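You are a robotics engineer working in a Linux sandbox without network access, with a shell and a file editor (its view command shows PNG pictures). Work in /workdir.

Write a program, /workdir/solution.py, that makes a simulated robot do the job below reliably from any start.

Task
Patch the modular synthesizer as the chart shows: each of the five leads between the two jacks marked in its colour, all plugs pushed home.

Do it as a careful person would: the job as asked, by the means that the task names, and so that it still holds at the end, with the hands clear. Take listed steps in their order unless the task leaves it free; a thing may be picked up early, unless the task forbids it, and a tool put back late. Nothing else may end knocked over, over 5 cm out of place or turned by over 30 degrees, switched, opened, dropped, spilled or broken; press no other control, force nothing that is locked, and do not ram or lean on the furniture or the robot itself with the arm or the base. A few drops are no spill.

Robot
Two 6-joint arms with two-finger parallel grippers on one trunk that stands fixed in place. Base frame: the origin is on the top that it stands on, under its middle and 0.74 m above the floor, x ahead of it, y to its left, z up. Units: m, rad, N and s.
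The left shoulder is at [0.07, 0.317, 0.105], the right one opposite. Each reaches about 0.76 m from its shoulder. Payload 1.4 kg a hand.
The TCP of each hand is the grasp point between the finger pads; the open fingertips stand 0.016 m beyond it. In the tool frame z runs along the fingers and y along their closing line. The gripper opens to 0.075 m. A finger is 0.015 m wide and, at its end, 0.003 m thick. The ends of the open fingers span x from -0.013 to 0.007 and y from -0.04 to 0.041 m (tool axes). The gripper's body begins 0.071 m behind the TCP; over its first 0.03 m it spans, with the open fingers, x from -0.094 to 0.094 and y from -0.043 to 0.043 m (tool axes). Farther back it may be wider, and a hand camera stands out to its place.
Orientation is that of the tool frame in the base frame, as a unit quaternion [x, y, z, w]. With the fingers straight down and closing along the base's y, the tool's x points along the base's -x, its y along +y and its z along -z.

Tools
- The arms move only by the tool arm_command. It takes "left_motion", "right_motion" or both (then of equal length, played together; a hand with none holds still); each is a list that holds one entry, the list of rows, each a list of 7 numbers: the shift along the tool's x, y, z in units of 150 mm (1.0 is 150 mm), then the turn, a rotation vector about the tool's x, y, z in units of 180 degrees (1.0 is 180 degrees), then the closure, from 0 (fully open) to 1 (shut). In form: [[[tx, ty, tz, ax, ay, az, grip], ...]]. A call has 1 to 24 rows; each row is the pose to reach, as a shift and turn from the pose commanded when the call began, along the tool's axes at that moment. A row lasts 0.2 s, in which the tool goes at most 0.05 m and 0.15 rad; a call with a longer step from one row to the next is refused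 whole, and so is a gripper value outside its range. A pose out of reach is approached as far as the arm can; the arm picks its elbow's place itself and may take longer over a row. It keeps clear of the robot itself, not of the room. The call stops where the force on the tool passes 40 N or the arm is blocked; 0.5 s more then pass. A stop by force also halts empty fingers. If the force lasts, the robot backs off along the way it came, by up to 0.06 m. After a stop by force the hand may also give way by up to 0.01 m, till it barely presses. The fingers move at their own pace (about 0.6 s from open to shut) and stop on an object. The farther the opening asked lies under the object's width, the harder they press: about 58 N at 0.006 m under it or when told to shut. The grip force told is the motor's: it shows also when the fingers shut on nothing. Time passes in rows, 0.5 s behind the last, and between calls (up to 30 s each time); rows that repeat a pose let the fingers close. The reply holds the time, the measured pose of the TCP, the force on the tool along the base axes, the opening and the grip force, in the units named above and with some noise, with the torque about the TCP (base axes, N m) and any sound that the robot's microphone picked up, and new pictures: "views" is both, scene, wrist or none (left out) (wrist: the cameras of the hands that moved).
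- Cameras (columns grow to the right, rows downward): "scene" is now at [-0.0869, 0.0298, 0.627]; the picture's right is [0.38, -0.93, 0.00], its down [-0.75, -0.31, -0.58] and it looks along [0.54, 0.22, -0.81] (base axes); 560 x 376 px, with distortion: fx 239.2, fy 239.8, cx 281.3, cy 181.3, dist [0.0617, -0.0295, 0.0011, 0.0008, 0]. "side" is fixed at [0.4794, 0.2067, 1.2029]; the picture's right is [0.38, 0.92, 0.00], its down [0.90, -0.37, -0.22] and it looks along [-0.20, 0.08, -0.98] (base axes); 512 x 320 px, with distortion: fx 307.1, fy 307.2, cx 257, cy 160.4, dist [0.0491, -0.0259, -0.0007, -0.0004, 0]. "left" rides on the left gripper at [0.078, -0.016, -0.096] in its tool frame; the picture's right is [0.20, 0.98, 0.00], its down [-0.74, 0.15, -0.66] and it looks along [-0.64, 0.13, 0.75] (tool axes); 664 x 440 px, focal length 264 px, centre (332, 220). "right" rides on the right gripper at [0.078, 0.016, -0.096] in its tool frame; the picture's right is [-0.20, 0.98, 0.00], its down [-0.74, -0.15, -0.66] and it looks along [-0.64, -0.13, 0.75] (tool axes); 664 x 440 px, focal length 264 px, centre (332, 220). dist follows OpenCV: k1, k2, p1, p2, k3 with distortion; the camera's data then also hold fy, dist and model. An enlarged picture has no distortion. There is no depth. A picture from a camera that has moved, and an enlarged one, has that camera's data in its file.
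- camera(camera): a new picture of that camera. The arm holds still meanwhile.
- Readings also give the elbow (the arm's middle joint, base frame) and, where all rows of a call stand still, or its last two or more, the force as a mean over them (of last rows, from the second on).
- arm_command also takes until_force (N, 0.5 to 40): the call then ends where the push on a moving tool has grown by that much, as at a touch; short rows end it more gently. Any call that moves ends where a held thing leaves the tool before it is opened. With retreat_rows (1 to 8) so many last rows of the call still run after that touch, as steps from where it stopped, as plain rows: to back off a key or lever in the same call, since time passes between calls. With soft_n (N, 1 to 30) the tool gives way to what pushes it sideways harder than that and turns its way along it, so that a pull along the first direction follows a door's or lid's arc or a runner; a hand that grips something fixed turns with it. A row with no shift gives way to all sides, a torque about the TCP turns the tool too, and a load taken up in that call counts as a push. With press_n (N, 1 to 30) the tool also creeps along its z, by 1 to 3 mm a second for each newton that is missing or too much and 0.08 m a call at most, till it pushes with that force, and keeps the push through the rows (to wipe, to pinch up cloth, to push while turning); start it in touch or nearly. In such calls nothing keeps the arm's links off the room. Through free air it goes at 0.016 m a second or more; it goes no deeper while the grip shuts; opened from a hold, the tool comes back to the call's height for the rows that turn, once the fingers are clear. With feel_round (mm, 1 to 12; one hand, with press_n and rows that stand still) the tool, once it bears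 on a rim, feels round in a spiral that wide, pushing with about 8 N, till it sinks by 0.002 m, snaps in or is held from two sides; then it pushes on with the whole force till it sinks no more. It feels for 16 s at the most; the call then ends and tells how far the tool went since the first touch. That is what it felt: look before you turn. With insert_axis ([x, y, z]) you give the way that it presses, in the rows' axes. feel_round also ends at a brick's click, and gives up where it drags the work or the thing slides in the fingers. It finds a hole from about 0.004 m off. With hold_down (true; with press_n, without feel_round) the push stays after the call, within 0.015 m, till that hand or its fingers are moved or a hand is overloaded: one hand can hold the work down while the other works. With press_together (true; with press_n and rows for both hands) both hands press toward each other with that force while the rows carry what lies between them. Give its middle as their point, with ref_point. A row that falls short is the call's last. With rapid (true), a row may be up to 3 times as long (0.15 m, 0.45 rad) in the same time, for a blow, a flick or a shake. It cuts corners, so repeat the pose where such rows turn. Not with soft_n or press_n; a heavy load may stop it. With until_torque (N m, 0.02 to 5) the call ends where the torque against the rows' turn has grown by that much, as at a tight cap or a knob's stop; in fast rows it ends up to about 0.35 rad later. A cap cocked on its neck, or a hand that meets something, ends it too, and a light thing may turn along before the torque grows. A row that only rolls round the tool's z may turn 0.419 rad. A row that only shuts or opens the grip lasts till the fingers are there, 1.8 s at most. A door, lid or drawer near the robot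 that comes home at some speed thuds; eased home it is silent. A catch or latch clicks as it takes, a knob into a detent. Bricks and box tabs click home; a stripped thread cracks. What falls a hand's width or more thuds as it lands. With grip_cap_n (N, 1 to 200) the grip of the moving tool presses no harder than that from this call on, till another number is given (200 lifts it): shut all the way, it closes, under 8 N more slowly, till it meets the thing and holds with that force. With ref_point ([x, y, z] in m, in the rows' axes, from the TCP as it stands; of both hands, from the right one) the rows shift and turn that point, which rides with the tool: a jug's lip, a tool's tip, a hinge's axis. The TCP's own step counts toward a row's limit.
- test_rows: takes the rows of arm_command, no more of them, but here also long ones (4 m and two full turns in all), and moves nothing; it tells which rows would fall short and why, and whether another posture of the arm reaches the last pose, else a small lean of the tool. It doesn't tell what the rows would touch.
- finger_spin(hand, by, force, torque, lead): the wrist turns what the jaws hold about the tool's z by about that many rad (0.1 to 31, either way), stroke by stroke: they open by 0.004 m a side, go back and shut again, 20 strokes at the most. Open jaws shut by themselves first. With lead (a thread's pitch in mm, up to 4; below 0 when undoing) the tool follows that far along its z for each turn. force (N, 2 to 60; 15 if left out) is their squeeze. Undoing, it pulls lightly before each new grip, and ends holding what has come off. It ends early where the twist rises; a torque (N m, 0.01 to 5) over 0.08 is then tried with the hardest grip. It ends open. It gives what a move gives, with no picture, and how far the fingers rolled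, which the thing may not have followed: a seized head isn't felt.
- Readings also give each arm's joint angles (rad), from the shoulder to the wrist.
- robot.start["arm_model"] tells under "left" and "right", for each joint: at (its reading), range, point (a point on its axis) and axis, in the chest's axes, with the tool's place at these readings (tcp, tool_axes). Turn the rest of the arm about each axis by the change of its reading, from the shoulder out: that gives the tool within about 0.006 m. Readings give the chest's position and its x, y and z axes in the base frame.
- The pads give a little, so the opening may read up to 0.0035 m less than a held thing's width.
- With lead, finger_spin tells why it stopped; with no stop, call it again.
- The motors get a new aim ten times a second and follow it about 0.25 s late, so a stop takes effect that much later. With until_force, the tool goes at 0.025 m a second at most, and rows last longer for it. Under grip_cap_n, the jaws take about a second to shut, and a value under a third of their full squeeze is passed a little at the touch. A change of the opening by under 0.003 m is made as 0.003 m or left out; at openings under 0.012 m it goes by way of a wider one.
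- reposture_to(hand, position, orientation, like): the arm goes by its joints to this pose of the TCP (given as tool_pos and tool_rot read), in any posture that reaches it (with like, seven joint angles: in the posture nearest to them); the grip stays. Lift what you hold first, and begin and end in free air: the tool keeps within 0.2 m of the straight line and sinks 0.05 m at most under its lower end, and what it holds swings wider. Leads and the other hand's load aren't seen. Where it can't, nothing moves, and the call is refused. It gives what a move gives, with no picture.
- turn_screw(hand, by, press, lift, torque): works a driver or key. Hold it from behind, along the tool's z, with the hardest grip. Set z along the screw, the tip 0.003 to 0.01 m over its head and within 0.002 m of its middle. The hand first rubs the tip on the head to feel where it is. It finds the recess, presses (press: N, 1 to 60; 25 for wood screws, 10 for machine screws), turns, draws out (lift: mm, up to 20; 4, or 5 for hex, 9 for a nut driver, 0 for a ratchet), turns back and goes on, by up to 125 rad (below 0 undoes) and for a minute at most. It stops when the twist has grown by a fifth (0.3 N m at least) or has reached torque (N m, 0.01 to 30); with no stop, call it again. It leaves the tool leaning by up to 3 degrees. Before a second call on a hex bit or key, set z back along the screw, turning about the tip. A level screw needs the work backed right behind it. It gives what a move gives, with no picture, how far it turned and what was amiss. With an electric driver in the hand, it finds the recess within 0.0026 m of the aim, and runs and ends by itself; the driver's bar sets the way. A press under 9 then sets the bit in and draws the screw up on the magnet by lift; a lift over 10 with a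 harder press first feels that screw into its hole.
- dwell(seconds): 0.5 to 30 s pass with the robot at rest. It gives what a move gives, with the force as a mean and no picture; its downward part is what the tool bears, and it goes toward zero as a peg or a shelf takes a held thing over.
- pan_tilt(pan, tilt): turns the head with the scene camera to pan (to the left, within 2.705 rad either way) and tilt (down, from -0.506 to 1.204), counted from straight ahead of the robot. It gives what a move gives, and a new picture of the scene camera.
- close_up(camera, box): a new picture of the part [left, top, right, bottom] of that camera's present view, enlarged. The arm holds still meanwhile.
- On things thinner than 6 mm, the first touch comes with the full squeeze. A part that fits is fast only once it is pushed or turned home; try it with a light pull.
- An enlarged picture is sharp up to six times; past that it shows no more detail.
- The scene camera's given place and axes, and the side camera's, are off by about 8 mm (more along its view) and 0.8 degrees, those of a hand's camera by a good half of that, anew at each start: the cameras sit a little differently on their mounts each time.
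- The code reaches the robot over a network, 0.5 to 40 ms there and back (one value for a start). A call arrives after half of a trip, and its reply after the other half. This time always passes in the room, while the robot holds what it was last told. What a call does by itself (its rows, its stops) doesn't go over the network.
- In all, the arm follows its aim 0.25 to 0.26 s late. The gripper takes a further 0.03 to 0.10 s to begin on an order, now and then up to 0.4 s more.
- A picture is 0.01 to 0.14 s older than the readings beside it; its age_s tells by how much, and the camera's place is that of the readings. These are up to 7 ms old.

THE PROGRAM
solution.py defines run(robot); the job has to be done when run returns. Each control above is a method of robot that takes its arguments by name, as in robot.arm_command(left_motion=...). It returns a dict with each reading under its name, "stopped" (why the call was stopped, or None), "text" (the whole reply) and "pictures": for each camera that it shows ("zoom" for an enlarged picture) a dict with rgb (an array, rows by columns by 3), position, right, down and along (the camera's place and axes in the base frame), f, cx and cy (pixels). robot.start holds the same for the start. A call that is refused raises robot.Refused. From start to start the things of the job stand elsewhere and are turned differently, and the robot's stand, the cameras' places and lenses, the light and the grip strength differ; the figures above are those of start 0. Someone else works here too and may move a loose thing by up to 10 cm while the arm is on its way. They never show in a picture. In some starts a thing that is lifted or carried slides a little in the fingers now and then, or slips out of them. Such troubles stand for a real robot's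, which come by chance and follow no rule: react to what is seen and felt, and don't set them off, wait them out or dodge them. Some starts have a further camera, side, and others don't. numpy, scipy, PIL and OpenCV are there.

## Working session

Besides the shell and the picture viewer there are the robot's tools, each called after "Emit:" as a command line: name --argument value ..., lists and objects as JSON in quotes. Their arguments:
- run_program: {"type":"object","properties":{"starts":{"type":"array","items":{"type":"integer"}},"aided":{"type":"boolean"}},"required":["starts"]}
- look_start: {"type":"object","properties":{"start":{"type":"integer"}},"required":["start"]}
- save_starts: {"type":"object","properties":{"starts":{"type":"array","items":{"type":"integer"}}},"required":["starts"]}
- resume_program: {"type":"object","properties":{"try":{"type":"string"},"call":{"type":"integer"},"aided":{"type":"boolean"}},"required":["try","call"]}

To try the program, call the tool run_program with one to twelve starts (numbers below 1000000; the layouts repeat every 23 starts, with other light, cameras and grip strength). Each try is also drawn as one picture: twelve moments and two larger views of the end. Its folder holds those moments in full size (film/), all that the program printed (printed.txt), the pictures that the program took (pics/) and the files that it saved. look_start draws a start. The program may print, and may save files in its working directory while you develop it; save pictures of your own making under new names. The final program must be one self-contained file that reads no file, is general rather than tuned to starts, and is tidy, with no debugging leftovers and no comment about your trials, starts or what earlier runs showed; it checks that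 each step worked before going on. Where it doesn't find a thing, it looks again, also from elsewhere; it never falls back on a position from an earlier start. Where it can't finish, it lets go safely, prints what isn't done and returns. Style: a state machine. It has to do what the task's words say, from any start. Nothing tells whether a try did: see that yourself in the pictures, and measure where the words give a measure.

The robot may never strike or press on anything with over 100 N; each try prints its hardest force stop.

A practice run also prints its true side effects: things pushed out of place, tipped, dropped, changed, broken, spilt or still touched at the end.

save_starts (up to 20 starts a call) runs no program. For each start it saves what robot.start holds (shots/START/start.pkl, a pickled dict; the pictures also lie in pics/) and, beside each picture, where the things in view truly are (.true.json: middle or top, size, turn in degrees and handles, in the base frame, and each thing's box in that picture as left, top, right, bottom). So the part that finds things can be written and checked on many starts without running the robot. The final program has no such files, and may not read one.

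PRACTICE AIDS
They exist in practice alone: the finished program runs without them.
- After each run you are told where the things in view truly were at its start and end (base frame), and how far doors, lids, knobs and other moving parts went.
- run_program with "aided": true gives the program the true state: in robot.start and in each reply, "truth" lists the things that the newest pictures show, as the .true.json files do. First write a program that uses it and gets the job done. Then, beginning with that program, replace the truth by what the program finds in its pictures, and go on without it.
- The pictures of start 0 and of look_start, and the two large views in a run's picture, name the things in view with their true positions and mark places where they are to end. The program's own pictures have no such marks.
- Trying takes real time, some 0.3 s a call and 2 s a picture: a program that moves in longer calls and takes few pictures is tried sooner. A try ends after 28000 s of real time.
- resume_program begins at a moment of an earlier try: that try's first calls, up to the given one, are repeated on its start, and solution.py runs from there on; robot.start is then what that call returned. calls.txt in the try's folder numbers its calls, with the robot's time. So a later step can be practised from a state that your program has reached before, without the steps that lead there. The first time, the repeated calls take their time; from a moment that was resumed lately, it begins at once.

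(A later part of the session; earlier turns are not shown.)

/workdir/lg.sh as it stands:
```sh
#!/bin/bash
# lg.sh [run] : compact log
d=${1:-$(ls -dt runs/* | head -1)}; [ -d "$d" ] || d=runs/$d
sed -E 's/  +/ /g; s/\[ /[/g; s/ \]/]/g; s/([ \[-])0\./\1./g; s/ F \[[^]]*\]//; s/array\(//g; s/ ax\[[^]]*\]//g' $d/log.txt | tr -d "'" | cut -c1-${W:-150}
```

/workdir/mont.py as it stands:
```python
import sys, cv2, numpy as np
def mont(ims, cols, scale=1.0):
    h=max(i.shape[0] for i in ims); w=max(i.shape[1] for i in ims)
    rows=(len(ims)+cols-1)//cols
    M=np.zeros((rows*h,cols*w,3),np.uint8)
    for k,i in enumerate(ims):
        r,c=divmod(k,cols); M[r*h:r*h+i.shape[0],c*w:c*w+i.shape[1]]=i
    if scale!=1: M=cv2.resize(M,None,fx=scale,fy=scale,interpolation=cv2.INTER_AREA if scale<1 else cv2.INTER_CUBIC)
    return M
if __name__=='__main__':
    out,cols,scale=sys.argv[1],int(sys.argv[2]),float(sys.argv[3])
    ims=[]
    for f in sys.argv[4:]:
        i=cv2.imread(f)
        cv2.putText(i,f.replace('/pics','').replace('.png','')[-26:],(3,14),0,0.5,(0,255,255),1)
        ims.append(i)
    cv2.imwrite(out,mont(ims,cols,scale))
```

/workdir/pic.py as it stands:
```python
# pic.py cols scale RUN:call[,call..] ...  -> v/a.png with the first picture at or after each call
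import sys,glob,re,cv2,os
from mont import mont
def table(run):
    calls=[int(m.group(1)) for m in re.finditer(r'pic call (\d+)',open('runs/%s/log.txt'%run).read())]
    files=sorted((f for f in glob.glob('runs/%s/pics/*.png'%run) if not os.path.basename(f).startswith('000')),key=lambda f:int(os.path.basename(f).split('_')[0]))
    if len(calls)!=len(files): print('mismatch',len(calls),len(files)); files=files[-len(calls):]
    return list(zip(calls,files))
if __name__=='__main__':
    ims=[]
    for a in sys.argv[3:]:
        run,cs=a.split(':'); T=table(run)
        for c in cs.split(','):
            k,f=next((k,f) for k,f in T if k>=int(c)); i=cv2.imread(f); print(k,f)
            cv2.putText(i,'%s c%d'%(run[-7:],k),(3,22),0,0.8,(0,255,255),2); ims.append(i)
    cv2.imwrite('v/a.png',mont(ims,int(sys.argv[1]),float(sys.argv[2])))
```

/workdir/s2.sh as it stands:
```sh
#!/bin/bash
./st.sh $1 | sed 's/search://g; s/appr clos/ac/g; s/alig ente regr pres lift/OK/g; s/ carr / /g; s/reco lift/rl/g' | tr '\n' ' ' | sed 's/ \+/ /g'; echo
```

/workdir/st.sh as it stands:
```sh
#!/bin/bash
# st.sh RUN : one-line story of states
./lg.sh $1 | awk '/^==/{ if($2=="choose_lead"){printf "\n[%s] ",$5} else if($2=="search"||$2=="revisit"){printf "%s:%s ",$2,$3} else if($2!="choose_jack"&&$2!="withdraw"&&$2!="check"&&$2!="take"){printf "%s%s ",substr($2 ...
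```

Emit:
run_program --starts '[115,116,122,124,126,127,130,131,133,135,136,137]'

```text
start 115: the program ran to its end; ended at 1306 s after 1366 calls; force stops 0; side effects: ms yellow lead is still touched; picture: runs/054_start115/film.png
truly, at the start (base frame, m): red patch lead middle [0.25, 0.752, 0.003]; red patch plug middle [0.289, 0.633, 0.007], turned -169.0 degrees; red patch plug middle [0.249, 0.627, 0.007], turned -169.0 degrees; yellow patch lead middle [0.272, -0.258, 0.003]; yellow patch plug middle [0.257, -0.134, 0.007], turned 0.0 degrees; yellow patch plug middle [0.297, -0.136, 0.007], turned -1.0 degrees; green patch lead middle [0.371, 0.716, 0.003]; green patch plug middle [0.412, 0.597, 0.007], turned -168.0 degrees; green patch plug middle [0.373, 0.591, 0.007], turned -168.0 degrees; blue patch lead middle [0.383, -0.141, 0.003]; blue patch plug middle [0.339, -0.024, 0.007], turned 14.0 degrees; blue patch plug middle [0.378, -0.016, 0.007], turned 15.0 degrees; purple patch lead middle [0.5, -0.245, 0.003]; purple patch plug middle [0.421, -0.148, 0.007], turned -152.0 degrees; purple patch plug middle [0.455, -0.129, 0.007], turned 29.0 degrees; modular synthesizer middle [0.23, 0.317, 0.04], turned -92.0 degrees
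truly, at the end (base frame, m): red patch lead middle [0.172, 0.403, 0.108]; red patch plug middle [0.164, 0.444, 0.074], turned 24.0 degrees; red patch plug middle [0.25, 0.378, 0.074], turned 102.0 degrees; yellow patch lead middle [0.129, 0.357, 0.102]; yellow patch plug middle [0.204, 0.318, 0.074], turned -58.0 degrees; yellow patch plug middle [0.162, 0.381, 0.074], turned -155.0 degrees; green patch lead middle [0.227, 0.257, 0.11]; green patch plug middle [0.206, 0.38, 0.074], turned 58.0 degrees; green patch plug middle [0.243, 0.192, 0.074], turned 104.0 degrees; blue patch lead middle [0.233, 0.172, 0.155]; blue patch plug middle [0.199, 0.194, 0.074], turned 178.0 degrees; blue patch plug middle [0.245, 0.254, 0.074], turned -84.0 degrees; purple patch lead middle [0.197, 0.314, 0.096]; purple patch plug middle [0.16, 0.319, 0.074], turned -109.0 degrees; purple patch plug middle [0.157, 0.258, 0.074], turned 13.0 degrees
truly, parts that move: middle fret slides from 0 (shut) to 2 (open) mm: 0 at the start, 0 to 0 on the way, 0 at the end
seated 10 home 10 hitches 1

start 116: the program ran to its end; ended at 1403 s after 1448 calls; force stops 0; side effects: ms yellow lead is still touched; picture: runs/054_start116/film.png
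truly, at the start (base frame, m): red patch lead middle [0.346, 0.647, 0.003]; red patch plug middle [0.417, 0.544, 0.007], turned -153.0 degrees; red patch plug middle [0.381, 0.527, 0.007], turned -153.0 degrees; yellow patch lead middle [0.288, -0.19, 0.003]; yellow patch plug middle [0.27, -0.066, 0.007], turned 1.0 degrees; yellow patch plug middle [0.31, -0.067, 0.007], turned 1.0 degrees; green patch lead middle [0.438, 0.762, 0.003]; green patch plug middle [0.441, 0.637, 0.007], turned 174.0 degrees; green patch plug middle [0.401, 0.643, 0.007], turned 174.0 degrees; blue patch lead middle [0.391, -0.151, 0.003]; blue patch plug middle [0.419, -0.029, 0.007], turned -20.0 degrees; blue patch plug middle [0.456, -0.044, 0.007], turned -20.0 degrees; purple patch lead middle [0.504, -0.278, 0.002]; purple patch plug middle [0.425, -0.182, 0.007], turned -170.0 degrees; purple patch plug middle [0.459, -0.162, 0.007], turned 29.0 degrees; modular synthesizer middle [0.24, 0.276, 0.04], turned -95.0 degrees
truly, at the end (base frame, m): red patch lead middle [0.249, 0.412, 0.17]; red patch plug middle [0.264, 0.336, 0.074], turned 81.0 degrees; red patch plug middle [0.182, 0.406, 0.074], turned 114.0 degrees; yellow patch lead middle [0.148, 0.294, 0.099]; yellow patch plug middle [0.214, 0.279, 0.074], turned -93.0 degrees; yellow patch plug middle [0.176, 0.344, 0.074], turned -170.0 degrees; green patch lead middle [0.213, 0.223, 0.136]; green patch plug middle [0.22, 0.34, 0.074], turned 70.0 degrees; green patch plug middle [0.247, 0.151, 0.074], turned -147.0 degrees; blue patch lead middle [0.273, 0.147, 0.115]; blue patch plug middle [0.204, 0.155, 0.074], turned 55.0 degrees; blue patch plug middle [0.253, 0.213, 0.074], turned -57.0 degrees; purple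 patch lead middle [0.152, 0.224, 0.135]; purple patch plug middle [0.171, 0.282, 0.074], turned 135.0 degrees; purple patch plug middle [0.165, 0.221, 0.074], turned -79.0 degrees
seated 10 home 10 hitches 1

start 122: the program ran to its end; ended at 1120 s after 1142 calls; force stops 0; side effects: none; picture: runs/054_start122/film.png
truly, at the start (base frame, m): red patch lead middle [0.255, 0.749, 0.003]; red patch plug middle [0.299, 0.631, 0.007], turned -167.0 degrees; red patch plug middle [0.259, 0.623, 0.007], turned -167.0 degrees; yellow patch lead middle [0.287, -0.311, 0.003]; yellow patch plug middle [0.268, -0.187, 0.007], turned 1.0 degrees; yellow patch plug middle [0.308, -0.188, 0.007], turned 1.0 degrees; green patch lead middle [0.379, 0.635, 0.003]; green patch plug middle [0.441, 0.527, 0.007], turned -157.0 degrees; green patch plug middle [0.404, 0.512, 0.007], turned -157.0 degrees; blue patch lead middle [0.371, -0.306, 0.003]; blue patch plug middle [0.351, -0.183, 0.007], turned 2.0 degrees; blue patch plug middle [0.391, -0.183, 0.007], turned 2.0 degrees; purple patch lead middle [0.432, -0.246, 0.003]; purple patch plug middle [0.434, -0.121, 0.007], turned -8.0 degrees; purple patch plug middle [0.473, -0.129, 0.007], turned -9.0 degrees; modular synthesizer middle [0.224, 0.198, 0.04], turned -91.0 degrees
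truly, at the end (base frame, m): red patch lead middle [0.193, 0.298, 0.19]; red patch plug middle [0.157, 0.324, 0.074], turned -112.0 degrees; red patch plug middle [0.243, 0.26, 0.074], turned 84.0 degrees; yellow patch lead middle [0.203, 0.268, 0.114]; yellow patch plug middle [0.155, 0.262, 0.074], turned -179.0 degrees; yellow patch plug middle [0.198, 0.199, 0.074], turned -71.0 degrees; green patch lead middle [0.192, 0.159, 0.127]; green patch plug middle [0.199, 0.261, 0.074], turned 41.0 degrees; green patch plug middle [0.239, 0.074, 0.074], turned 70.0 degrees; blue patch lead middle [0.25, 0.066, 0.166]; blue patch plug middle [0.195, 0.075, 0.074], turned 129.0 degrees; blue patch plug middle [0.241, 0.136, 0.074], turned -92.0 degrees; purple patch lead middle [0.206, 0.188, 0.109]; purple patch plug middle [0.154, 0.2, 0.074], turned -164.0 degrees; purple patch plug middle [0.153, 0.138, 0.074], turned -79.0 degrees
seated 10 home 10 hitches 0

start 124: the program ran to its end; ended at 1875 s after 1901 calls; force stops 0; side effects: none; picture: runs/054_start124/film.png
truly, at the start (base frame, m): red patch lead middle [0.242, 0.728, 0.003]; red patch plug middle [0.285, 0.611, 0.007], turned -167.0 degrees; red patch plug middle [0.246, 0.603, 0.007], turned -167.0 degrees; yellow patch lead middle [0.3, -0.201, 0.003]; yellow patch plug middle [0.267, -0.08, 0.007], turned 8.0 degrees; yellow patch plug middle [0.307, -0.076, 0.007], turned 8.0 degrees; green patch lead middle [0.416, 0.731, 0.003]; green patch plug middle [0.379, 0.611, 0.007], turned 155.0 degrees; green patch plug middle [0.343, 0.629, 0.007], turned 156.0 degrees; blue patch lead middle [0.364, -0.245, 0.003]; blue patch plug middle [0.346, -0.122, 0.007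], turned 1.0 degrees; blue patch plug middle [0.386, -0.122, 0.007], turned 1.0 degrees; purple patch lead middle [0.425, -0.289, 0.003]; purple patch plug middle [0.432, -0.164, 0.007], turned -10.0 degrees; purple patch plug middle [0.471, -0.173, 0.007], turned -11.0 degrees; modular synthesizer middle [0.236, 0.28, 0.04], turned -86.0 degrees
truly, at the end (base frame, m): red patch lead middle [0.195, 0.36, 0.167]; red patch plug middle [0.158, 0.4, 0.074], turned -52.0 degrees; red patch plug middle [0.25, 0.344, 0.074], turned 100.0 degrees; yellow patch lead middle [0.159, 0.291, 0.11]; yellow patch plug middle [0.21, 0.279, 0.074], turned -85.0 degrees; yellow patch plug middle [0.162, 0.338, 0.074], turned -97.0 degrees; green patch lead middle [0.191, 0.231, 0.12]; green patch plug middle [0.206, 0.341, 0.074], turned 46.0 degrees; green patch plug middle [0.262, 0.158, 0.074], turned -63.0 degrees; blue patch lead middle [0.282, 0.15, 0.101]; blue patch plug middle [0.218, 0.155, 0.074], turned 82.0 degrees; blue patch plug middle [0.258, 0.22, 0.074], turned -74.0 degrees; purple patch lead middle [0.166, 0.298, 0.12]; purple patch plug middle [0.166, 0.276, 0.074], turned -44.0 degrees; purple patch plug middle [0.17, 0.214, 0.074], turned -86.0 degrees
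seated 10 home 10 hitches 0

start 126: the program ran to its end; ended at 1104 s after 1163 calls; force stops 0; side effects: none; picture: runs/054_start126/film.png
truly, at the start (base frame, m): red patch lead middle [0.306, 0.738, 0.003]; red patch plug middle [0.274, 0.617, 0.007], turned 158.0 degrees; red patch plug middle [0.237, 0.633, 0.007], turned 158.0 degrees; yellow patch lead middle [0.201, -0.226, 0.003]; yellow patch plug middle [0.249, -0.111, 0.007], turned -30.0 degrees; yellow patch plug middle [0.283, -0.132, 0.007], turned -30.0 degrees; green patch lead middle [0.381, 0.671, 0.003]; green patch plug middle [0.458, 0.573, 0.007], turned -149.0 degrees; green patch plug middle [0.423, 0.554, 0.007], turned -149.0 degrees; blue patch lead middle [0.365, -0.149, 0.003]; blue patch plug middle [0.397, -0.028, 0.007], turned -22.0 degrees; blue patch plug middle [0.434, -0.044, 0.007], turned -22.0 degrees; purple patch lead middle [0.412, -0.298, 0.003]; purple patch plug middle [0.419, -0.174, 0.007], turned -11.0 degrees; purple patch plug middle [0.458, -0.182, 0.007], turned -11.0 degrees; modular synthesizer middle [0.237, 0.276, 0.04], turned -84.0 degrees
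truly, at the end (base frame, m): red patch lead middle [0.192, 0.359, 0.188]; red patch plug middle [0.155, 0.393, 0.074], turned -127.0 degrees; red patch plug middle [0.249, 0.34, 0.074], turned 95.0 degrees; yellow patch lead middle [0.156, 0.258, 0.099]; yellow patch plug middle [0.211, 0.274, 0.074], turned -89.0 degrees; yellow patch plug middle [0.161, 0.331, 0.074], turned -137.0 degrees; green patch lead middle [0.204, 0.232, 0.132]; green patch plug middle [0.205, 0.335, 0.074], turned 52.0 degrees; green patch plug middle [0.268, 0.155, 0.074], turned -60.0 degrees; blue patch lead middle [0.284, 0.138, 0.146]; blue patch plug middle [0.224, 0.15, 0.074], turned -159.0 degrees; blue patch plug middle [0.262, 0.216, 0.074], turned -87.0 degrees; purple patch lead middle [0.182, 0.285, 0.128]; purple patch plug middle [0.168, 0.269, 0.074], turned -53.0 degrees; purple patch plug middle [0.174, 0.208, 0.074], turned -90.0 degrees
seated 10 home 10 hitches 0

start 127: the program ran to its end; ended at 1164 s after 1225 calls; force stops 0; side effects: none; picture: runs/054_start127/film.png
truly, at the start (base frame, m): red patch lead middle [0.291, 0.698, 0.003]; red patch plug middle [0.293, 0.572, 0.007], turned 173.0 degrees; red patch plug middle [0.253, 0.578, 0.007], turned 174.0 degrees; yellow patch lead middle [0.228, -0.306, 0.003]; yellow patch plug middle [0.211, -0.183, 0.007], turned 1.0 degrees; yellow patch plug middle [0.251, -0.184, 0.007], turned 0.0 degrees; green patch lead middle [0.473, 0.749, 0.003]; green patch plug middle [0.437, 0.628, 0.007], turned 151.0 degrees; green patch plug middle [0.403, 0.649, 0.007], turned 150.0 degrees; blue patch lead middle [0.34, -0.226, 0.003]; blue patch plug middle [0.322, -0.103,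 0.007], turned 1.0 degrees; blue patch plug middle [0.362, -0.103, 0.007], turned 1.0 degrees; purple patch lead middle [0.482, -0.226, 0.003]; purple patch plug middle [0.437, -0.109, 0.007], turned 13.0 degrees; purple patch plug middle [0.477, -0.101, 0.007], turned 13.0 degrees; modular synthesizer middle [0.243, 0.219, 0.04], turned -92.0 degrees
truly, at the end (base frame, m): red patch lead middle [0.209, 0.331, 0.106]; red patch plug middle [0.263, 0.281, 0.074], turned 81.0 degrees; red patch plug middle [0.178, 0.346, 0.074], turned -166.0 degrees; yellow patch lead middle [0.215, 0.292, 0.106]; yellow patch plug middle [0.175, 0.284, 0.074], turned -166.0 degrees; yellow patch plug middle [0.217, 0.221, 0.074], turned -81.0 degrees; green patch lead middle [0.21, 0.186, 0.13]; green patch plug middle [0.219, 0.282, 0.074], turned 57.0 degrees; green patch plug middle [0.256, 0.095, 0.074], turned -123.0 degrees; blue patch lead middle [0.27, 0.083, 0.16]; blue patch plug middle [0.212, 0.097, 0.074], turned -155.0 degrees; blue patch plug middle [0.258, 0.157, 0.074], turned -95.0 degrees; purple patch lead middle [0.215, 0.214, 0.112]; purple patch plug middle [0.173, 0.222, 0.074], turned -131.0 degrees; purple patch plug middle [0.17, 0.16, 0.074], turned -81.0 degrees
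seated 10 home 10 hitches 0

start 130: the program ran to its end; ended at 1296 s after 1333 calls; force stops 0; side effects: none; picture: runs/054_start130/film.png
truly, at the start (base frame, m): red patch lead middle [0.327, 0.78, 0.003]; red patch plug middle [0.263, 0.672, 0.007], turned 142.0 degrees; red patch plug middle [0.232, 0.697, 0.007], turned 143.0 degrees; yellow patch lead middle [0.363, -0.154, 0.003]; yellow patch plug middle [0.356, -0.043, 0.007], turned 14.0 degrees; yellow patch plug middle [0.395, -0.033, 0.007], turned 16.0 degrees; green patch lead middle [0.377, 0.638, 0.003]; green patch plug middle [0.46, 0.544, 0.007], turned -146.0 degrees; green patch plug middle [0.426, 0.523, 0.007], turned -146.0 degrees; blue patch lead middle [0.227, -0.183, 0.003]; blue patch plug middle [0.255, -0.062, 0.007], turned -20.0 degrees; blue patch plug middle [0.292, -0.077, 0.007], turned -20.0 degrees; purple patch lead middle [0.37, -0.249, 0.003]; purple patch plug middle [0.417, -0.133, 0.007], turned -29.0 degrees; purple patch plug middle [0.451, -0.153, 0.007], turned -29.0 degrees; modular synthesizer middle [0.251, 0.273, 0.04], turned -89.0 degrees
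truly, at the end (base frame, m): red patch lead middle [0.234, 0.399, 0.107]; red patch plug middle [0.268, 0.335, 0.074], turned 86.0 degrees; red patch plug middle [0.179, 0.396, 0.074], turned -98.0 degrees; yellow patch lead middle [0.175, 0.287, 0.103]; yellow patch plug middle [0.225, 0.273, 0.074], turned -97.0 degrees; yellow patch plug middle [0.18, 0.334, 0.074], turned -41.0 degrees; green patch lead middle [0.246, 0.232, 0.117]; green patch plug middle [0.224, 0.335, 0.074], turned 47.0 degrees; green patch plug middle [0.271, 0.149, 0.074], turned 52.0 degrees; blue patch lead middle [0.282, 0.13, 0.148]; blue patch plug middle [0.227, 0.149, 0.074], turned -141.0 degrees; blue patch plug middle [0.27, 0.211, 0.074], turned -93.0 degrees; purple patch lead middle [0.185, 0.276, 0.108]; purple patch plug middle [0.181, 0.272, 0.074], turned -128.0 degrees; purple patch plug middle [0.182, 0.21, 0.074], turned -95.0 degrees
seated 10 home 10 hitches 2

start 131: the program ran to its end; ended at 1324 s after 1376 calls; force stops 1, the hardest at 48 N; side effects: none; picture: runs/054_start131/film.png
truly, at the start (base frame, m): red patch lead middle [0.3, 0.744, 0.003]; red patch plug middle [0.281, 0.62, 0.007], turned 164.0 degrees; red patch plug middle [0.242, 0.633, 0.007], turned 164.0 degrees; yellow patch lead middle [0.268, -0.294, 0.005]; yellow patch plug middle [0.205, -0.187, 0.007], turned -18.0 degrees; yellow patch plug middle [0.241, -0.171, 0.007], turned -61.0 degrees; green patch lead middle [0.415, 0.652, 0.003]; green patch plug middle [0.44, 0.53, 0.007], turned -176.0 degrees; green patch plug middle [0.4, 0.528, 0.007], turned -175.0 degrees; blue patch lead middle [0.267, -0.241, 0.004]; blue patch plug middle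 [0.314, -0.126, 0.007], turned -31.0 degrees; blue patch plug middle [0.349, -0.147, 0.007], turned -30.0 degrees; purple patch lead middle [0.432, -0.196, 0.003]; purple patch plug middle [0.402, -0.074, 0.007], turned 6.0 degrees; purple patch plug middle [0.442, -0.071, 0.007], turned 6.0 degrees; modular synthesizer middle [0.242, 0.269, 0.04], turned -90.0 degrees
truly, at the end (base frame, m): red patch lead middle [0.207, 0.38, 0.105]; red patch plug middle [0.26, 0.331, 0.074], turned 94.0 degrees; red patch plug middle [0.173, 0.394, 0.074], turned -139.0 degrees; yellow patch lead middle [0.211, 0.341, 0.103]; yellow patch plug middle [0.172, 0.332, 0.074], turned -136.0 degrees; yellow patch plug middle [0.216, 0.269, 0.074], turned -69.0 degrees; green patch lead middle [0.2, 0.227, 0.138]; green patch plug middle [0.216, 0.331, 0.074], turned 60.0 degrees; green patch plug middle [0.26, 0.145, 0.074], turned -94.0 degrees; blue patch lead middle [0.254, 0.161, 0.191]; blue patch plug middle [0.215, 0.145, 0.074], turned -152.0 degrees; blue patch plug middle [0.26, 0.207, 0.074], turned 84.0 degrees; purple patch lead middle [0.177, 0.282, 0.084]; purple patch plug middle [0.172, 0.27, 0.074], turned -132.0 degrees; purple patch plug middle [0.172, 0.208, 0.074], turned -91.0 degrees
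seated 10 home 10 hitches 3

start 133: the program ran to its end; ended at 1190 s after 1246 calls; force stops 0; side effects: none; picture: runs/054_start133/film.png
truly, at the start (base frame, m): red patch lead middle [0.323, 0.813, 0.003]; red patch plug middle [0.295, 0.691, 0.007], turned 160.0 degrees; red patch plug middle [0.258, 0.706, 0.007], turned 160.0 degrees; yellow patch lead middle [0.28, -0.253, 0.003]; yellow patch plug middle [0.265, -0.129, 0.007], turned -1.0 degrees; yellow patch plug middle [0.305, -0.131, 0.007], turned 74.0 degrees; green patch lead middle [0.417, 0.816, 0.003]; green patch plug middle [0.395, 0.693, 0.007], turned 163.0 degrees; green patch plug middle [0.358, 0.706, 0.007], turned 163.0 degrees; blue patch lead middle [0.324, -0.151, 0.003]; blue patch plug middle [0.332, -0.027, 0.007], turned -23.0 degrees; blue patch plug middle [0.365, -0.049, 0.007], turned -34.0 degrees; purple patch lead middle [0.444, -0.219, 0.003]; purple patch plug middle [0.417, -0.097, 0.007], turned 5.0 degrees; purple patch plug middle [0.457, -0.095, 0.007], turned 5.0 degrees; maple block middle [0.66, 0.01, 0.135], turned 90.0 degrees
truly, at the end (base frame, m): red patch lead middle [0.208, 0.391, 0.105]; red patch plug middle [0.258, 0.335, 0.074], turned 90.0 degrees; red patch plug middle [0.173, 0.401, 0.074], turned -100.0 degrees; yellow patch lead middle [0.207, 0.346, 0.107]; yellow patch plug middle [0.171, 0.339, 0.074], turned -129.0 degrees; yellow patch plug middle [0.212, 0.275, 0.074], turned -74.0 degrees; green patch lead middle [0.219, 0.239, 0.127]; green patch plug middle [0.215, 0.337, 0.074], turned 68.0 degrees; green patch plug middle [0.251, 0.15, 0.074], turned -172.0 degrees; blue patch lead middle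 [0.267, 0.147, 0.108]; blue patch plug middle [0.207, 0.151, 0.074], turned 85.0 degrees; blue patch plug middle [0.253, 0.211, 0.074], turned -85.0 degrees; purple patch lead middle [0.206, 0.275, 0.11]; purple patch plug middle [0.168, 0.277, 0.074], turned -131.0 degrees; purple patch plug middle [0.165, 0.215, 0.074], turned -113.0 degrees
seated 10 home 10 hitches 1

start 135: the program ran to its end; ended at 2145 s after 2268 calls; force stops 0; side effects: none; picture: runs/054_start135/film.png
truly, at the start (base frame, m): red patch lead middle [0.27, 0.766, 0.003]; red patch plug middle [0.282, 0.641, 0.007], turned 178.0 degrees; red patch plug middle [0.242, 0.643, 0.007], turned 179.0 degrees; yellow patch lead middle [0.309, -0.251, 0.004]; yellow patch plug middle [0.25, -0.14, 0.007], turned 22.0 degrees; yellow patch plug middle [0.279, -0.131, 0.007], turned 15.0 degrees; green patch lead middle [0.457, 0.687, 0.003]; green patch plug middle [0.453, 0.562, 0.007], turned 171.0 degrees; green patch plug middle [0.414, 0.569, 0.007], turned 171.0 degrees; blue patch lead middle [0.35, -0.258, 0.004]; blue patch plug middle [0.347, -0.137, 0.007], turned 1.0 degrees; blue patch plug middle [0.386, -0.136, 0.007], turned 162.0 degrees; purple patch lead middle [0.486, -0.146, 0.003]; purple patch plug middle [0.432, -0.033, 0.007], turned 18.0 degrees; purple patch plug middle [0.471, -0.022, 0.007], turned 18.0 degrees; modular synthesizer middle [0.229, 0.221, 0.04], turned -86.0 degrees
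truly, at the end (base frame, m): red patch lead middle [0.189, 0.315, 0.19]; red patch plug middle [0.151, 0.34, 0.074], turned -94.0 degrees; red patch plug middle [0.243, 0.284, 0.074], turned 93.0 degrees; yellow patch lead middle [0.142, 0.201, 0.106]; yellow patch plug middle [0.203, 0.219, 0.074], turned -93.0 degrees; yellow patch plug middle [0.155, 0.278, 0.074], turned -158.0 degrees; green patch lead middle [0.23, 0.191, 0.116]; green patch plug middle [0.255, 0.099, 0.074], turned -99.0 degrees; green patch plug middle [0.199, 0.281, 0.074], turned -101.0 degrees; blue patch lead middle [0.19, 0.162, 0.126]; blue patch plug middle [0.211, 0.095, 0.074], turned -119.0 degrees; blue patch plug middle [0.251, 0.16, 0.074], turned 142.0 degrees; purple patch lead middle [0.164, 0.238, 0.113]; purple patch plug middle [0.159, 0.216, 0.074], turned -42.0 degrees; purple patch plug middle [0.163, 0.155, 0.074], turned -60.0 degrees
seated 10 home 10 hitches 2

start 136: the program ran to its end; ended at 1186 s after 1224 calls; force stops 0; side effects: none; picture: runs/054_start136/film.png
truly, at the start (base frame, m): red patch lead middle [0.222, 0.755, 0.003]; red patch plug middle [0.281, 0.645, 0.007], turned -159.0 degrees; red patch plug middle [0.244, 0.632, 0.007], turned -158.0 degrees; yellow patch lead middle [0.239, -0.307, 0.004]; yellow patch plug middle [0.215, -0.183, 0.007], turned 5.0 degrees; yellow patch plug middle [0.255, -0.183, 0.007], turned -87.0 degrees; green patch lead middle [0.394, 0.766, 0.003]; green patch plug middle [0.412, 0.642, 0.007], turned -179.0 degrees; green patch plug middle [0.372, 0.643, 0.007], turned -179.0 degrees; blue patch lead middle [0.261, -0.188, 0.003]; blue patch plug middle [0.258, -0.064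, 0.007], turned -6.0 degrees; blue patch plug middle [0.297, -0.069, 0.007], turned -2.0 degrees; purple patch lead middle [0.397, -0.197, 0.003]; purple patch plug middle [0.377, -0.074, 0.007], turned 2.0 degrees; purple patch plug middle [0.417, -0.074, 0.007], turned 2.0 degrees; maple block middle [0.66, -0.04, 0.135], turned 90.0 degrees
truly, at the end (base frame, m): red patch lead middle [0.179, 0.335, 0.124]; red patch plug middle [0.16, 0.403, 0.074], turned -44.0 degrees; red patch plug middle [0.249, 0.342, 0.074], turned 98.0 degrees; yellow patch lead middle [0.198, 0.352, 0.101]; yellow patch plug middle [0.161, 0.341, 0.074], turned -157.0 degrees; yellow patch plug middle [0.205, 0.279, 0.074], turned -66.0 degrees; green patch lead middle [0.206, 0.24, 0.127]; green patch plug middle [0.205, 0.341, 0.074], turned 64.0 degrees; green patch plug middle [0.251, 0.156, 0.074], turned -31.0 degrees; blue patch lead middle [0.185, 0.193, 0.108]; blue patch plug middle [0.25, 0.218, 0.074], turned -97.0 degrees; blue patch plug middle [0.206, 0.155, 0.074], turned 28.0 degrees; purple patch lead middle [0.176, 0.296, 0.108]; purple patch plug middle [0.162, 0.279, 0.074], turned -50.0 degrees; purple patch plug middle [0.162, 0.217, 0.074], turned -93.0 degrees
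seated 10 home 10 hitches 0

start 137: the program ran to its end; ended at 1581 s after 1554 calls; force stops 1, the hardest at 40 N; side effects: none; picture: runs/054_start137/film.png
truly, at the start (base frame, m): red patch lead middle [0.234, 0.796, 0.003]; red patch plug middle [0.294, 0.685, 0.007], turned -159.0 degrees; red patch plug middle [0.256, 0.672, 0.007], turned -159.0 degrees; yellow patch lead middle [0.301, -0.231, 0.003]; yellow patch plug middle [0.248, -0.117, 0.007], turned 17.0 degrees; yellow patch plug middle [0.287, -0.107, 0.007], turned 17.0 degrees; green patch lead middle [0.372, 0.692, 0.003]; green patch plug middle [0.36, 0.568, 0.007], turned 167.0 degrees; green patch plug middle [0.321, 0.578, 0.007], turned 167.0 degrees; blue patch lead middle [0.374, -0.292, 0.003]; blue patch plug middle [0.333, -0.174, 0.007], turned 12.0 degrees; blue patch plug middle [0.373, -0.168, 0.007], turned 12.0 degrees; purple patch lead middle [0.412, -0.148, 0.003]; purple patch plug middle [0.38, -0.028, 0.007], turned 8.0 degrees; purple patch plug middle [0.419, -0.024, 0.007], turned 7.0 degrees; modular synthesizer middle [0.247, 0.206, 0.04], turned -91.0 degrees
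truly, at the end (base frame, m): red patch lead middle [0.214, 0.303, 0.19]; red patch plug middle [0.18, 0.332, 0.074], turned -95.0 degrees; red patch plug middle [0.266, 0.268, 0.074], turned 93.0 degrees; yellow patch lead middle [0.164, 0.265, 0.102]; yellow patch plug middle [0.221, 0.207, 0.074], turned -88.0 degrees; yellow patch plug middle [0.178, 0.27, 0.074], turned 58.0 degrees; green patch lead middle [0.242, 0.175, 0.118]; green patch plug middle [0.222, 0.269, 0.074], turned 58.0 degrees; green patch plug middle [0.262, 0.082, 0.074], turned 52.0 degrees; blue patch lead middle [0.275, 0.074, 0.115]; blue patch plug middle [0.263, 0.144, 0.074], turned -91.0 degrees; blue patch plug middle [0.218, 0.083, 0.074], turned -65.0 degrees; purple patch lead middle [0.184, 0.226, 0.118]; purple patch plug middle [0.177, 0.208, 0.074], turned -158.0 degrees; purple patch plug middle [0.175, 0.146, 0.074], turned 93.0 degrees
seated 10 home 10 hitches 4
```

```bash
cd /workdir; for s in 115 116 122 124 126 127 130 131 133 135 136 137; do echo -n "$s: "; ./s2.sh 054_start$s; done; for s in 115 116; do ./lg.sh 054_start$s | grep "^ haul\|^ cords" | cut -c1-260; done; cat t47.py
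```

```text
115: surv [6] yellow ac turn26 turn47 take57 OK [87] yellow ac turn103 turn122 take141 OK [171] purple ac lay_183 appr ac turn222 turn240 lay_240 appr ac lay_263 appr ac turn293 turn323 take341 OK [373] purple ac turn392 turn415 take462 OK [492] green ac turn515 turn546 take561 OK [593] green ac turn626 turn661 take692 OK [727] blue ac turn745 turn794 take814 OK [850] blue ac turn883 turn908 take928 OK [959] red ac turn1000 turn1030 take1043 OK [1074] red ac turn1103 <<the plug has slipped>> rl [1149] insp [1155] red ac turn1201 turn1225 take1253 OK [1284] insp [1298] tidy fini 
116: surv [4] yellow ac turn25 turn48 take56 OK [86] yellow ac turn101 turn122 take140 OK [171] purple ac lay_183 ac turn221 turn246 take265 alig ente feel regr pres lift [303] purple ac turn332 turn360 take400 OK [434] green ac turn459 turn488 take503 OK [535] green ac lay_566 ac turn607 turn655 take687 OK [716] blue ac turn732 <<row 1 : the held thing left >> rl [737] insp [748] blue ac turn769 turn808 take828 OK [861] blue ac turn885 turn920 take940 OK [979] red ac turn1018 turn1045 take1058 OK [1092] red appr red ac turn1149 turn1188 take1215 OK [1246] insp [1260] tidy haul lift [1350] insp [1381] tidy fini 
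122: surv [5] yellow ac lay_18 ac turn46 turn65 take72 OK [98] yellow ac turn112 turn133 take150 OK [187] purple ac lay_199 ac turn228 turn252 take268 OK [303] purple ac turn328 turn358 take386 OK [417] green ac turn438 turn464 take479 OK [512] green appr ac turn548 turn580 take596 OK [625] blue ac lay_643 ac turn690 turn730 take748 OK [782] blue ac turn805 turn840 take857 OK [889] red ac turn910 turn933 take947 OK [978] red ac turn1004 turn1029 take1045 OK [1077] insp [1089] tidy fini 
124: surv [4] yellow ac turn23 turn46 take53 OK [83] yellow ac lay_98 ac turn119 turn142 take162 OK [194] purple ac lay_206 ac turn250 turn278 take295 OK [326] purple ac turn348 turn377 take419 alig ente feel regr pres lift [462] green ac turn490 turn518 take534 OK [565] green appr ac turn608 turn633 take651 OK [681] blue ac lay_712 ac turn758 turn802 take821 OK [851] blue ac turn874 turn912 take932 OK [962] red ac turn984 turn1013 take1026 OK [1057] red ac turn1083 turn1108 take1124 OK [1154] insp [1172] tidy haul lift [1252] insp [1276] tidy haul lift [1350] insp [1372] tidy haul lift [1446] insp [1469] tidy haul lift [1553] insp [1574] tidy haul lift [1657] insp [1679] tidy haul lift [1762] insp [1784] tidy haul lift [1870] insp [1897] fini 
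126: surv [4] yellow ac turn24 turn47 take53 OK [80] yellow ac turn95 turn117 take138 OK [172] purple ac lay_186 ac turn225 turn249 take266 OK [300] purple ac turn327 turn354 take396 OK [431] green ac turn462 turn486 take502 OK [536] green appr green ac turn590 turn617 take635 OK [666] blue ac turn682 turn722 take740 OK [775] blue ac turn802 turn839 take860 OK [891] red ac turn911 turn937 take950 OK [983] red ac turn1011 turn1030 take1045 OK [1078] insp [1093] tidy fini 
127: surv [4] yellow ac lay_16 ac turn44 turn60 take66 OK [96] yellow ac turn111 turn130 take147 alig ente feel back take166 OK [204] purple ac lay_218 ac turn263 turn285 take300 OK [335] purple ac turn362 turn390 take417 alig ente feel regr pres lift [456] green ac turn485 turn514 take528 OK [558] green ac turn586 turn613 take637 OK [670] blue ac turn688 turn737 take757 OK [789] blue ac ac turn821 turn859 take875 OK [912] red ac turn953 turn976 take989 OK [1019] red ac turn1065 turn1098 take1116 OK [1152] insp [1166] tidy fini 
130: surv [4] yellow ac turn23 turn47 lay_47 ac turn67 <<the plug has slipped>> reco lay_70 lift [77] insp [86] yellow ac turn108 turn131 take138 OK [166] yellow ac turn181 turn204 take221 OK [251] purple ac turn275 turn301 <<row 1 : the held thing left >> rl [307] insp [316] purple ac turn336 turn363 take377 OK [412] purple ac turn431 turn454 turn473 take506 OK [549] green ac turn583 turn610 take627 OK [660] green ac turn683 turn719 turn744 take762 OK [791] blue appr blue appr blue appr blue ac turn823 turn868 take888 OK [919] blue ac turn947 turn984 take1006 OK [1041] red ac turn1061 turn1095 take1110 OK [1139] red ac turn1161 turn1202 take1220 OK [1254] insp [1264] tidy fini 
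131: surv [4] yellow ac lay_17 ac turn44 turn63 take69 OK [100] yellow ac turn114 turn137 take157 OK [186] purple ac lay_198 ac turn243 turn267 take284 OK [314] purple ac turn335 turn362 take396 alig ente regr pres free lift [468] revisit:purple regr pres free lift [530] revisit:purple regr pres regr pres regr pres free lift [618] revisit:purple regr pres lift [643] green ac turn663 turn690 take706 alig ente feel back take721 OK [755] green ac turn781 turn808 take831 OK [864] blue ac turn888 turn925 take944 OK [976] blue ac turn999 turn1037 take1057 OK [1088] red ac turn1110 turn1139 take1152 OK [1184] red ac turn1211 turn1249 take1268 OK [1300] insp [1316] tidy fini 
133: surv [5] yellow ac turn26 turn48 take55 OK [82] yellow ac turn102 turn124 take144 OK [178] purple ac turn219 turn246 take264 OK [295] purple ac turn317 turn345 take380 OK [418] green ac turn447 turn482 take499 OK [531] green ac turn560 turn595 take628 OK [661] blue ac turn678 turn718 take738 OK [770] blue ac turn791 turn830 take848 OK [880] red ac turn923 turn963 take980 OK [1017] red ac turn1040 turn1078 take1096 alig ente regr pres free lift [1145] revisit:red regr pres lift [1176] insp [1183] tidy fini 
135: surv [4] yellow ac lay_16 ac turn43 turn65 take72 OK [99] yellow ac turn115 turn136 take153 OK [191] purple ac lay_203 ac turn248 turn279 take294 OK [324] purple ac turn342 turn365 take396 OK [426] green ac turn446 <<the plug has slipped>> rl [486] insp [495] revisit:yellow regr pres lift [530] green ac turn566 turn587 take607 OK [639] green ac turn661 turn702 turn725 take740 OK [778] blue ac turn808 turn835 take853 OK [882] blue appr blue fetc haul lift [1031] blue appr appr blue appr appr blue appr fetc haul lift [1308] blue ac ac appr blue appr blue appr fetc haul lift [1549] blue appr blue ac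 ac appr appr fetc haul lift [1756] blue ac turn1784 <<SNAG>> reco lay_1797 lift [1827] insp [1841] blue ac turn1883 turn1925 take1944 turn1948 take1951 turn1955 take1958 OK [1991] red ac turn2011 turn2042 take2056 OK [2088] red ac turn2118 turn2145 take2160 OK [2193] insp [2207] tidy fini 
136: surv [4] yellow ac lay_16 ac turn43 turn61 take68 OK [95] yellow ac turn109 turn135 take155 OK [186] purple ac lay_199 ac turn232 turn254 take271 OK [302] purple ac turn330 turn359 take400 alig ente regr pres regr pres lift [446] green ac turn474 turn500 take515 OK [544] green ac ac turn589 turn613 take629 OK [663] blue ac turn680 turn722 take740 OK [771] blue ac turn795 turn832 take851 OK [880] red ac turn901 turn927 take940 OK [972] red ac turn1000 turn1027 take1046 OK [1077] insp [1093] revisit:purple regr pres lift [1140] insp [1165] tidy fini 
137: surv [5] yellow ac turn25 turn46 take52 OK [78] yellow ac turn93 turn118 take134 turn137 take140 turn143 take145 <<no plug seen in the hand>> reco lay_148 lift [163] insp [172] yellow appr yellow appr yellow appr yellow ac <<row 1 : the force on the too>> rl [211] insp [221] yellow ac turn240 turn264 take279 OK [312] purple ac turn334 <<the plug has slipped>> rl [370] insp [399] purple ac turn429 turn456 take471 OK [502] purple ac ac lay_532 ac turn550 turn580 take608 OK [642] green ac turn670 turn701 take716 OK [748] green ac turn769 turn807 turn828 take852 OK [882] blue ac lay_911 ac turn959 turn1003 take1023 OK [1054] blue ac turn1075 <<row 1 : the held thing left >> rl [1083] insp [1097] blue ac turn1120 turn1153 turn1175 take1194 OK [1223] red ac turn1312 turn1341 take1355 OK [1386] red ac turn1412 turn1436 take1453 OK [1484] insp [1498] tidy fini 
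 cords y(1, 2) n23 r0.072 g(4, 0) n34 r0.160 y(2, 1) n20 r0.079 g(1, 1) n34 r0.158 b(3, 0) n34 r0.188 r(0, 2) n34 r0.097 p(2, 2) n34 r0.086 r(1, 0) n3
 cords y(1, 2) n5 r0.116 g(4, 0) n5 r0.231 y(2, 1) n28 r0.042 g(1, 1) n34 r0.130 b(3, 0) n34 r0.207 r(0, 2) n30 r0.160 p(2, 2) n34 r0.061 r(1, 0) n34 
 haul ([.102, .196, .063]), [-.74, .59, -.34]), [14., 14.]), [.26, .16, -.95]), 147, 18, [.224, .219, .18]), 147)
 cords y(1, 2) n6 r0.110 g(4, 0) n5 r0.231 y(2, 1) n25 r0.047 g(1, 1) n34 r0.131 b(3, 0) n34 r0.206 r(0, 2) n34 r0.161 p(2, 2) n34 r0.090 r(1, 0) n29 
 haul None
import sys,cv2,glob
from mont import mont
from pic import table
ims=[]
for d in sys.argv[3:]:
    run=d.split('/')[-1]
    L=open(d+'/log.txt').read().split('\n== ')
    b=[b for b in L if b.startswith('inspect')][-1]; call=int(b.split()[3])
    c,f=next((c,f) for c,f in table(run) if c>call and f.endswith('zoom.png')); i=cv2.imread(f)
    cv2.putText(i,d[-7:]+' c%d'%c,(3,22),0,0.8,(0,255,255),2); ims.append(i)
cv2.imwrite('v/a.png',mont(ims,int(sys.argv[1]),float(sys.argv[2])))
```

View /workdir/runs/054_start115/film.png

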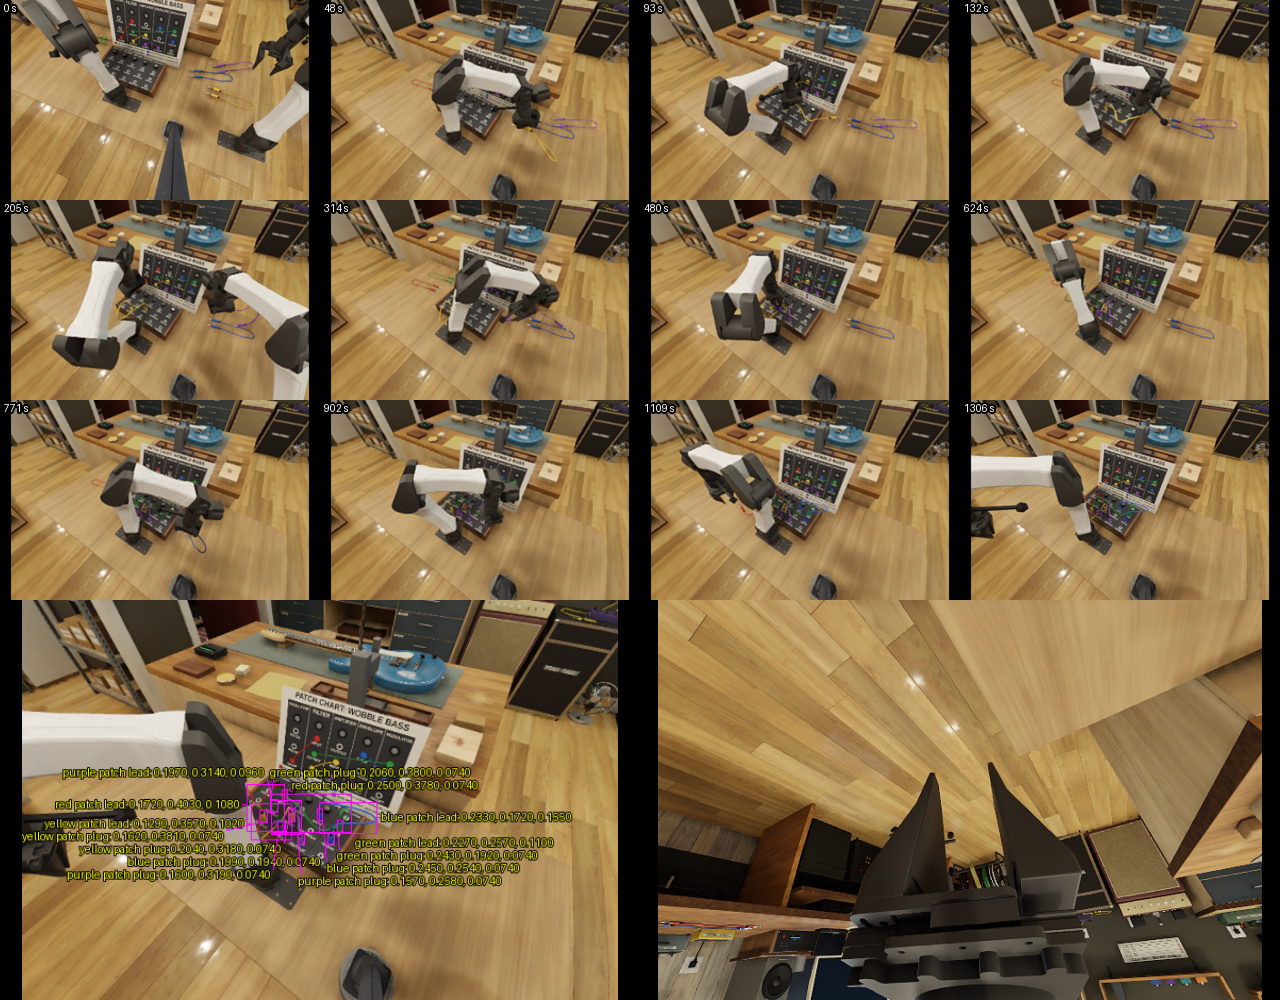

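```bash
cd /workdir; ./lg.sh 054_start124 | grep "^ haul\|^ cords" | cut -c1-260; for s in 115 116 124; do ./lg.sh 054_start$s | awk '/^== tidy/{f=1;printf "\n"} /^== (haul|fini)/{f=0} f' | grep "pic call\|^$" | awk '{printf "%s ",$3}'; echo; done; python3 pic.py 4 0.72 054_start115:1299,1303,1305,1307,1320,1335,1340,1345
```

```text
 cords y(1, 2) n27 r0.067 g(4, 0) n34 r0.114 y(2, 1) n25 r0.053 g(1, 1) n34 r0.114 b(3, 0) n34 r0.216 r(0, 2) n34 r0.141 p(2, 2) n34 r0.090 r(1, 0) n3
 haul ([.149, .31 , .14]), [-.44, -.88, -.17]), [5., 5.]), [.44, .19, -.88]), -117, 13, [.181, .351, .14]), -117)
 cords y(1, 2) n27 r0.072 g(4, 0) n34 r0.112 y(2, 1) n34 r0.055 g(1, 1) n34 r0.114 b(3, 0) n34 r0.216 r(0, 2) n34 r0.141 p(2, 2) n34 r0.097 r(1, 0) n3
 haul ([.15 , .305, .128]), [-.4 , -.86, -.32]), [14., 14.]), [.3 , .08, -.95]), -136, 11, [.18 , .351, .14]), -136)
 cords y(1, 2) n34 r0.053 g(4, 0) n34 r0.113 y(2, 1) n29 r0.055 g(1, 1) n34 r0.114 b(3, 0) n34 r0.216 r(0, 2) n34 r0.142 p(2, 2) n34 r0.096 r(1, 0) n3
 haul ([.151, .304, .128]), [-.37, -.85, -.38]), [14., 14.]), [.29, .09, -.95]), -135, 11, [.18 , .351, .14]), -135)
 cords y(1, 2) n27 r0.069 g(4, 0) n34 r0.113 y(2, 1) n34 r0.052 g(1, 1) n34 r0.113 b(3, 0) n34 r0.216 r(0, 2) n34 r0.141 p(2, 2) n34 r0.097 r(1, 0) n3
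 haul ([.15 , .305, .129]), [-.45, -.83, -.31]), [14., 14.]), [.3 , .06, -.95]), -140, 11, [.18 , .351, .14]), -140)
 cords y(1, 2) n27 r0.065 g(4, 0) n34 r0.113 y(2, 1) n27 r0.049 g(1, 1) n34 r0.113 b(3, 0) n34 r0.214 r(0, 2) n34 r0.141 p(2, 2) n34 r0.099 r(1, 0) n3
 haul ([.154, .313, .132]), [-.6 , -.64, -.49]), [14., 14.]), [.29, .11, -.95]), -130, 11, [.18, .35, .14]), -130)
 cords y(1, 2) n27 r0.065 g(4, 0) n34 r0.113 y(2, 1) n27 r0.048 g(1, 1) n34 r0.113 b(3, 0) n34 r0.214 r(0, 2) n34 r0.140 p(2, 2) n34 r0.100 r(1, 0) n3
 haul ([.15 , .306, .13]), [-.53, -.62, -.58]), [14., 14.]), [.3 , .04, -.95]), -144, 11, [.184, .355, .147]), -144)
 cords y(1, 2) n27 r0.066 g(4, 0) n34 r0.114 y(2, 1) n28 r0.052 g(1, 1) n34 r0.115 b(3, 0) n34 r0.216 r(0, 2) n34 r0.140 p(2, 2) n34 r0.100 r(1, 0) n3
 haul ([.189, .285, .088]), [-.62, .2 , -.76]), [14., 14.]), [.02, .14, -.99]), 170, 8, [.229, .292, .141]), 170)
 1302 1308 1314 1320 1337 1339 1345 1351 
 1263 1265 1271 1277 1297 1303 1309 1314  1384 1386 1392 1398 1418 1424 1430 1435 
 1175 1177 1183 1188 1208 1214 1220 1226  1279 1281 1287 1292 1312 1318 1324 1330  1375 1377 1383 1388 1408 1414 1420 1426  1472 1474 1480 1485 1505 1511 1517 1523  1577 1579 1585 1590 1610 1616 1622 1628  1682 1684 1690 1695 1715 1721 1727 1733  1787 1789 1795 1800 1820 1826 1832 1838 
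1302 runs/054_start115/pics/1365_left.png
1308 runs/054_start115/pics/1371_left.png
1308 runs/054_start115/pics/1371_left.png
1308 runs/054_start115/pics/1371_left.png
1320 runs/054_start115/pics/1383_left.png
1337 runs/054_start115/pics/1400_left.png
1345 runs/054_start115/pics/1408_left.png
1345 runs/054_start115/pics/1408_left.png
```

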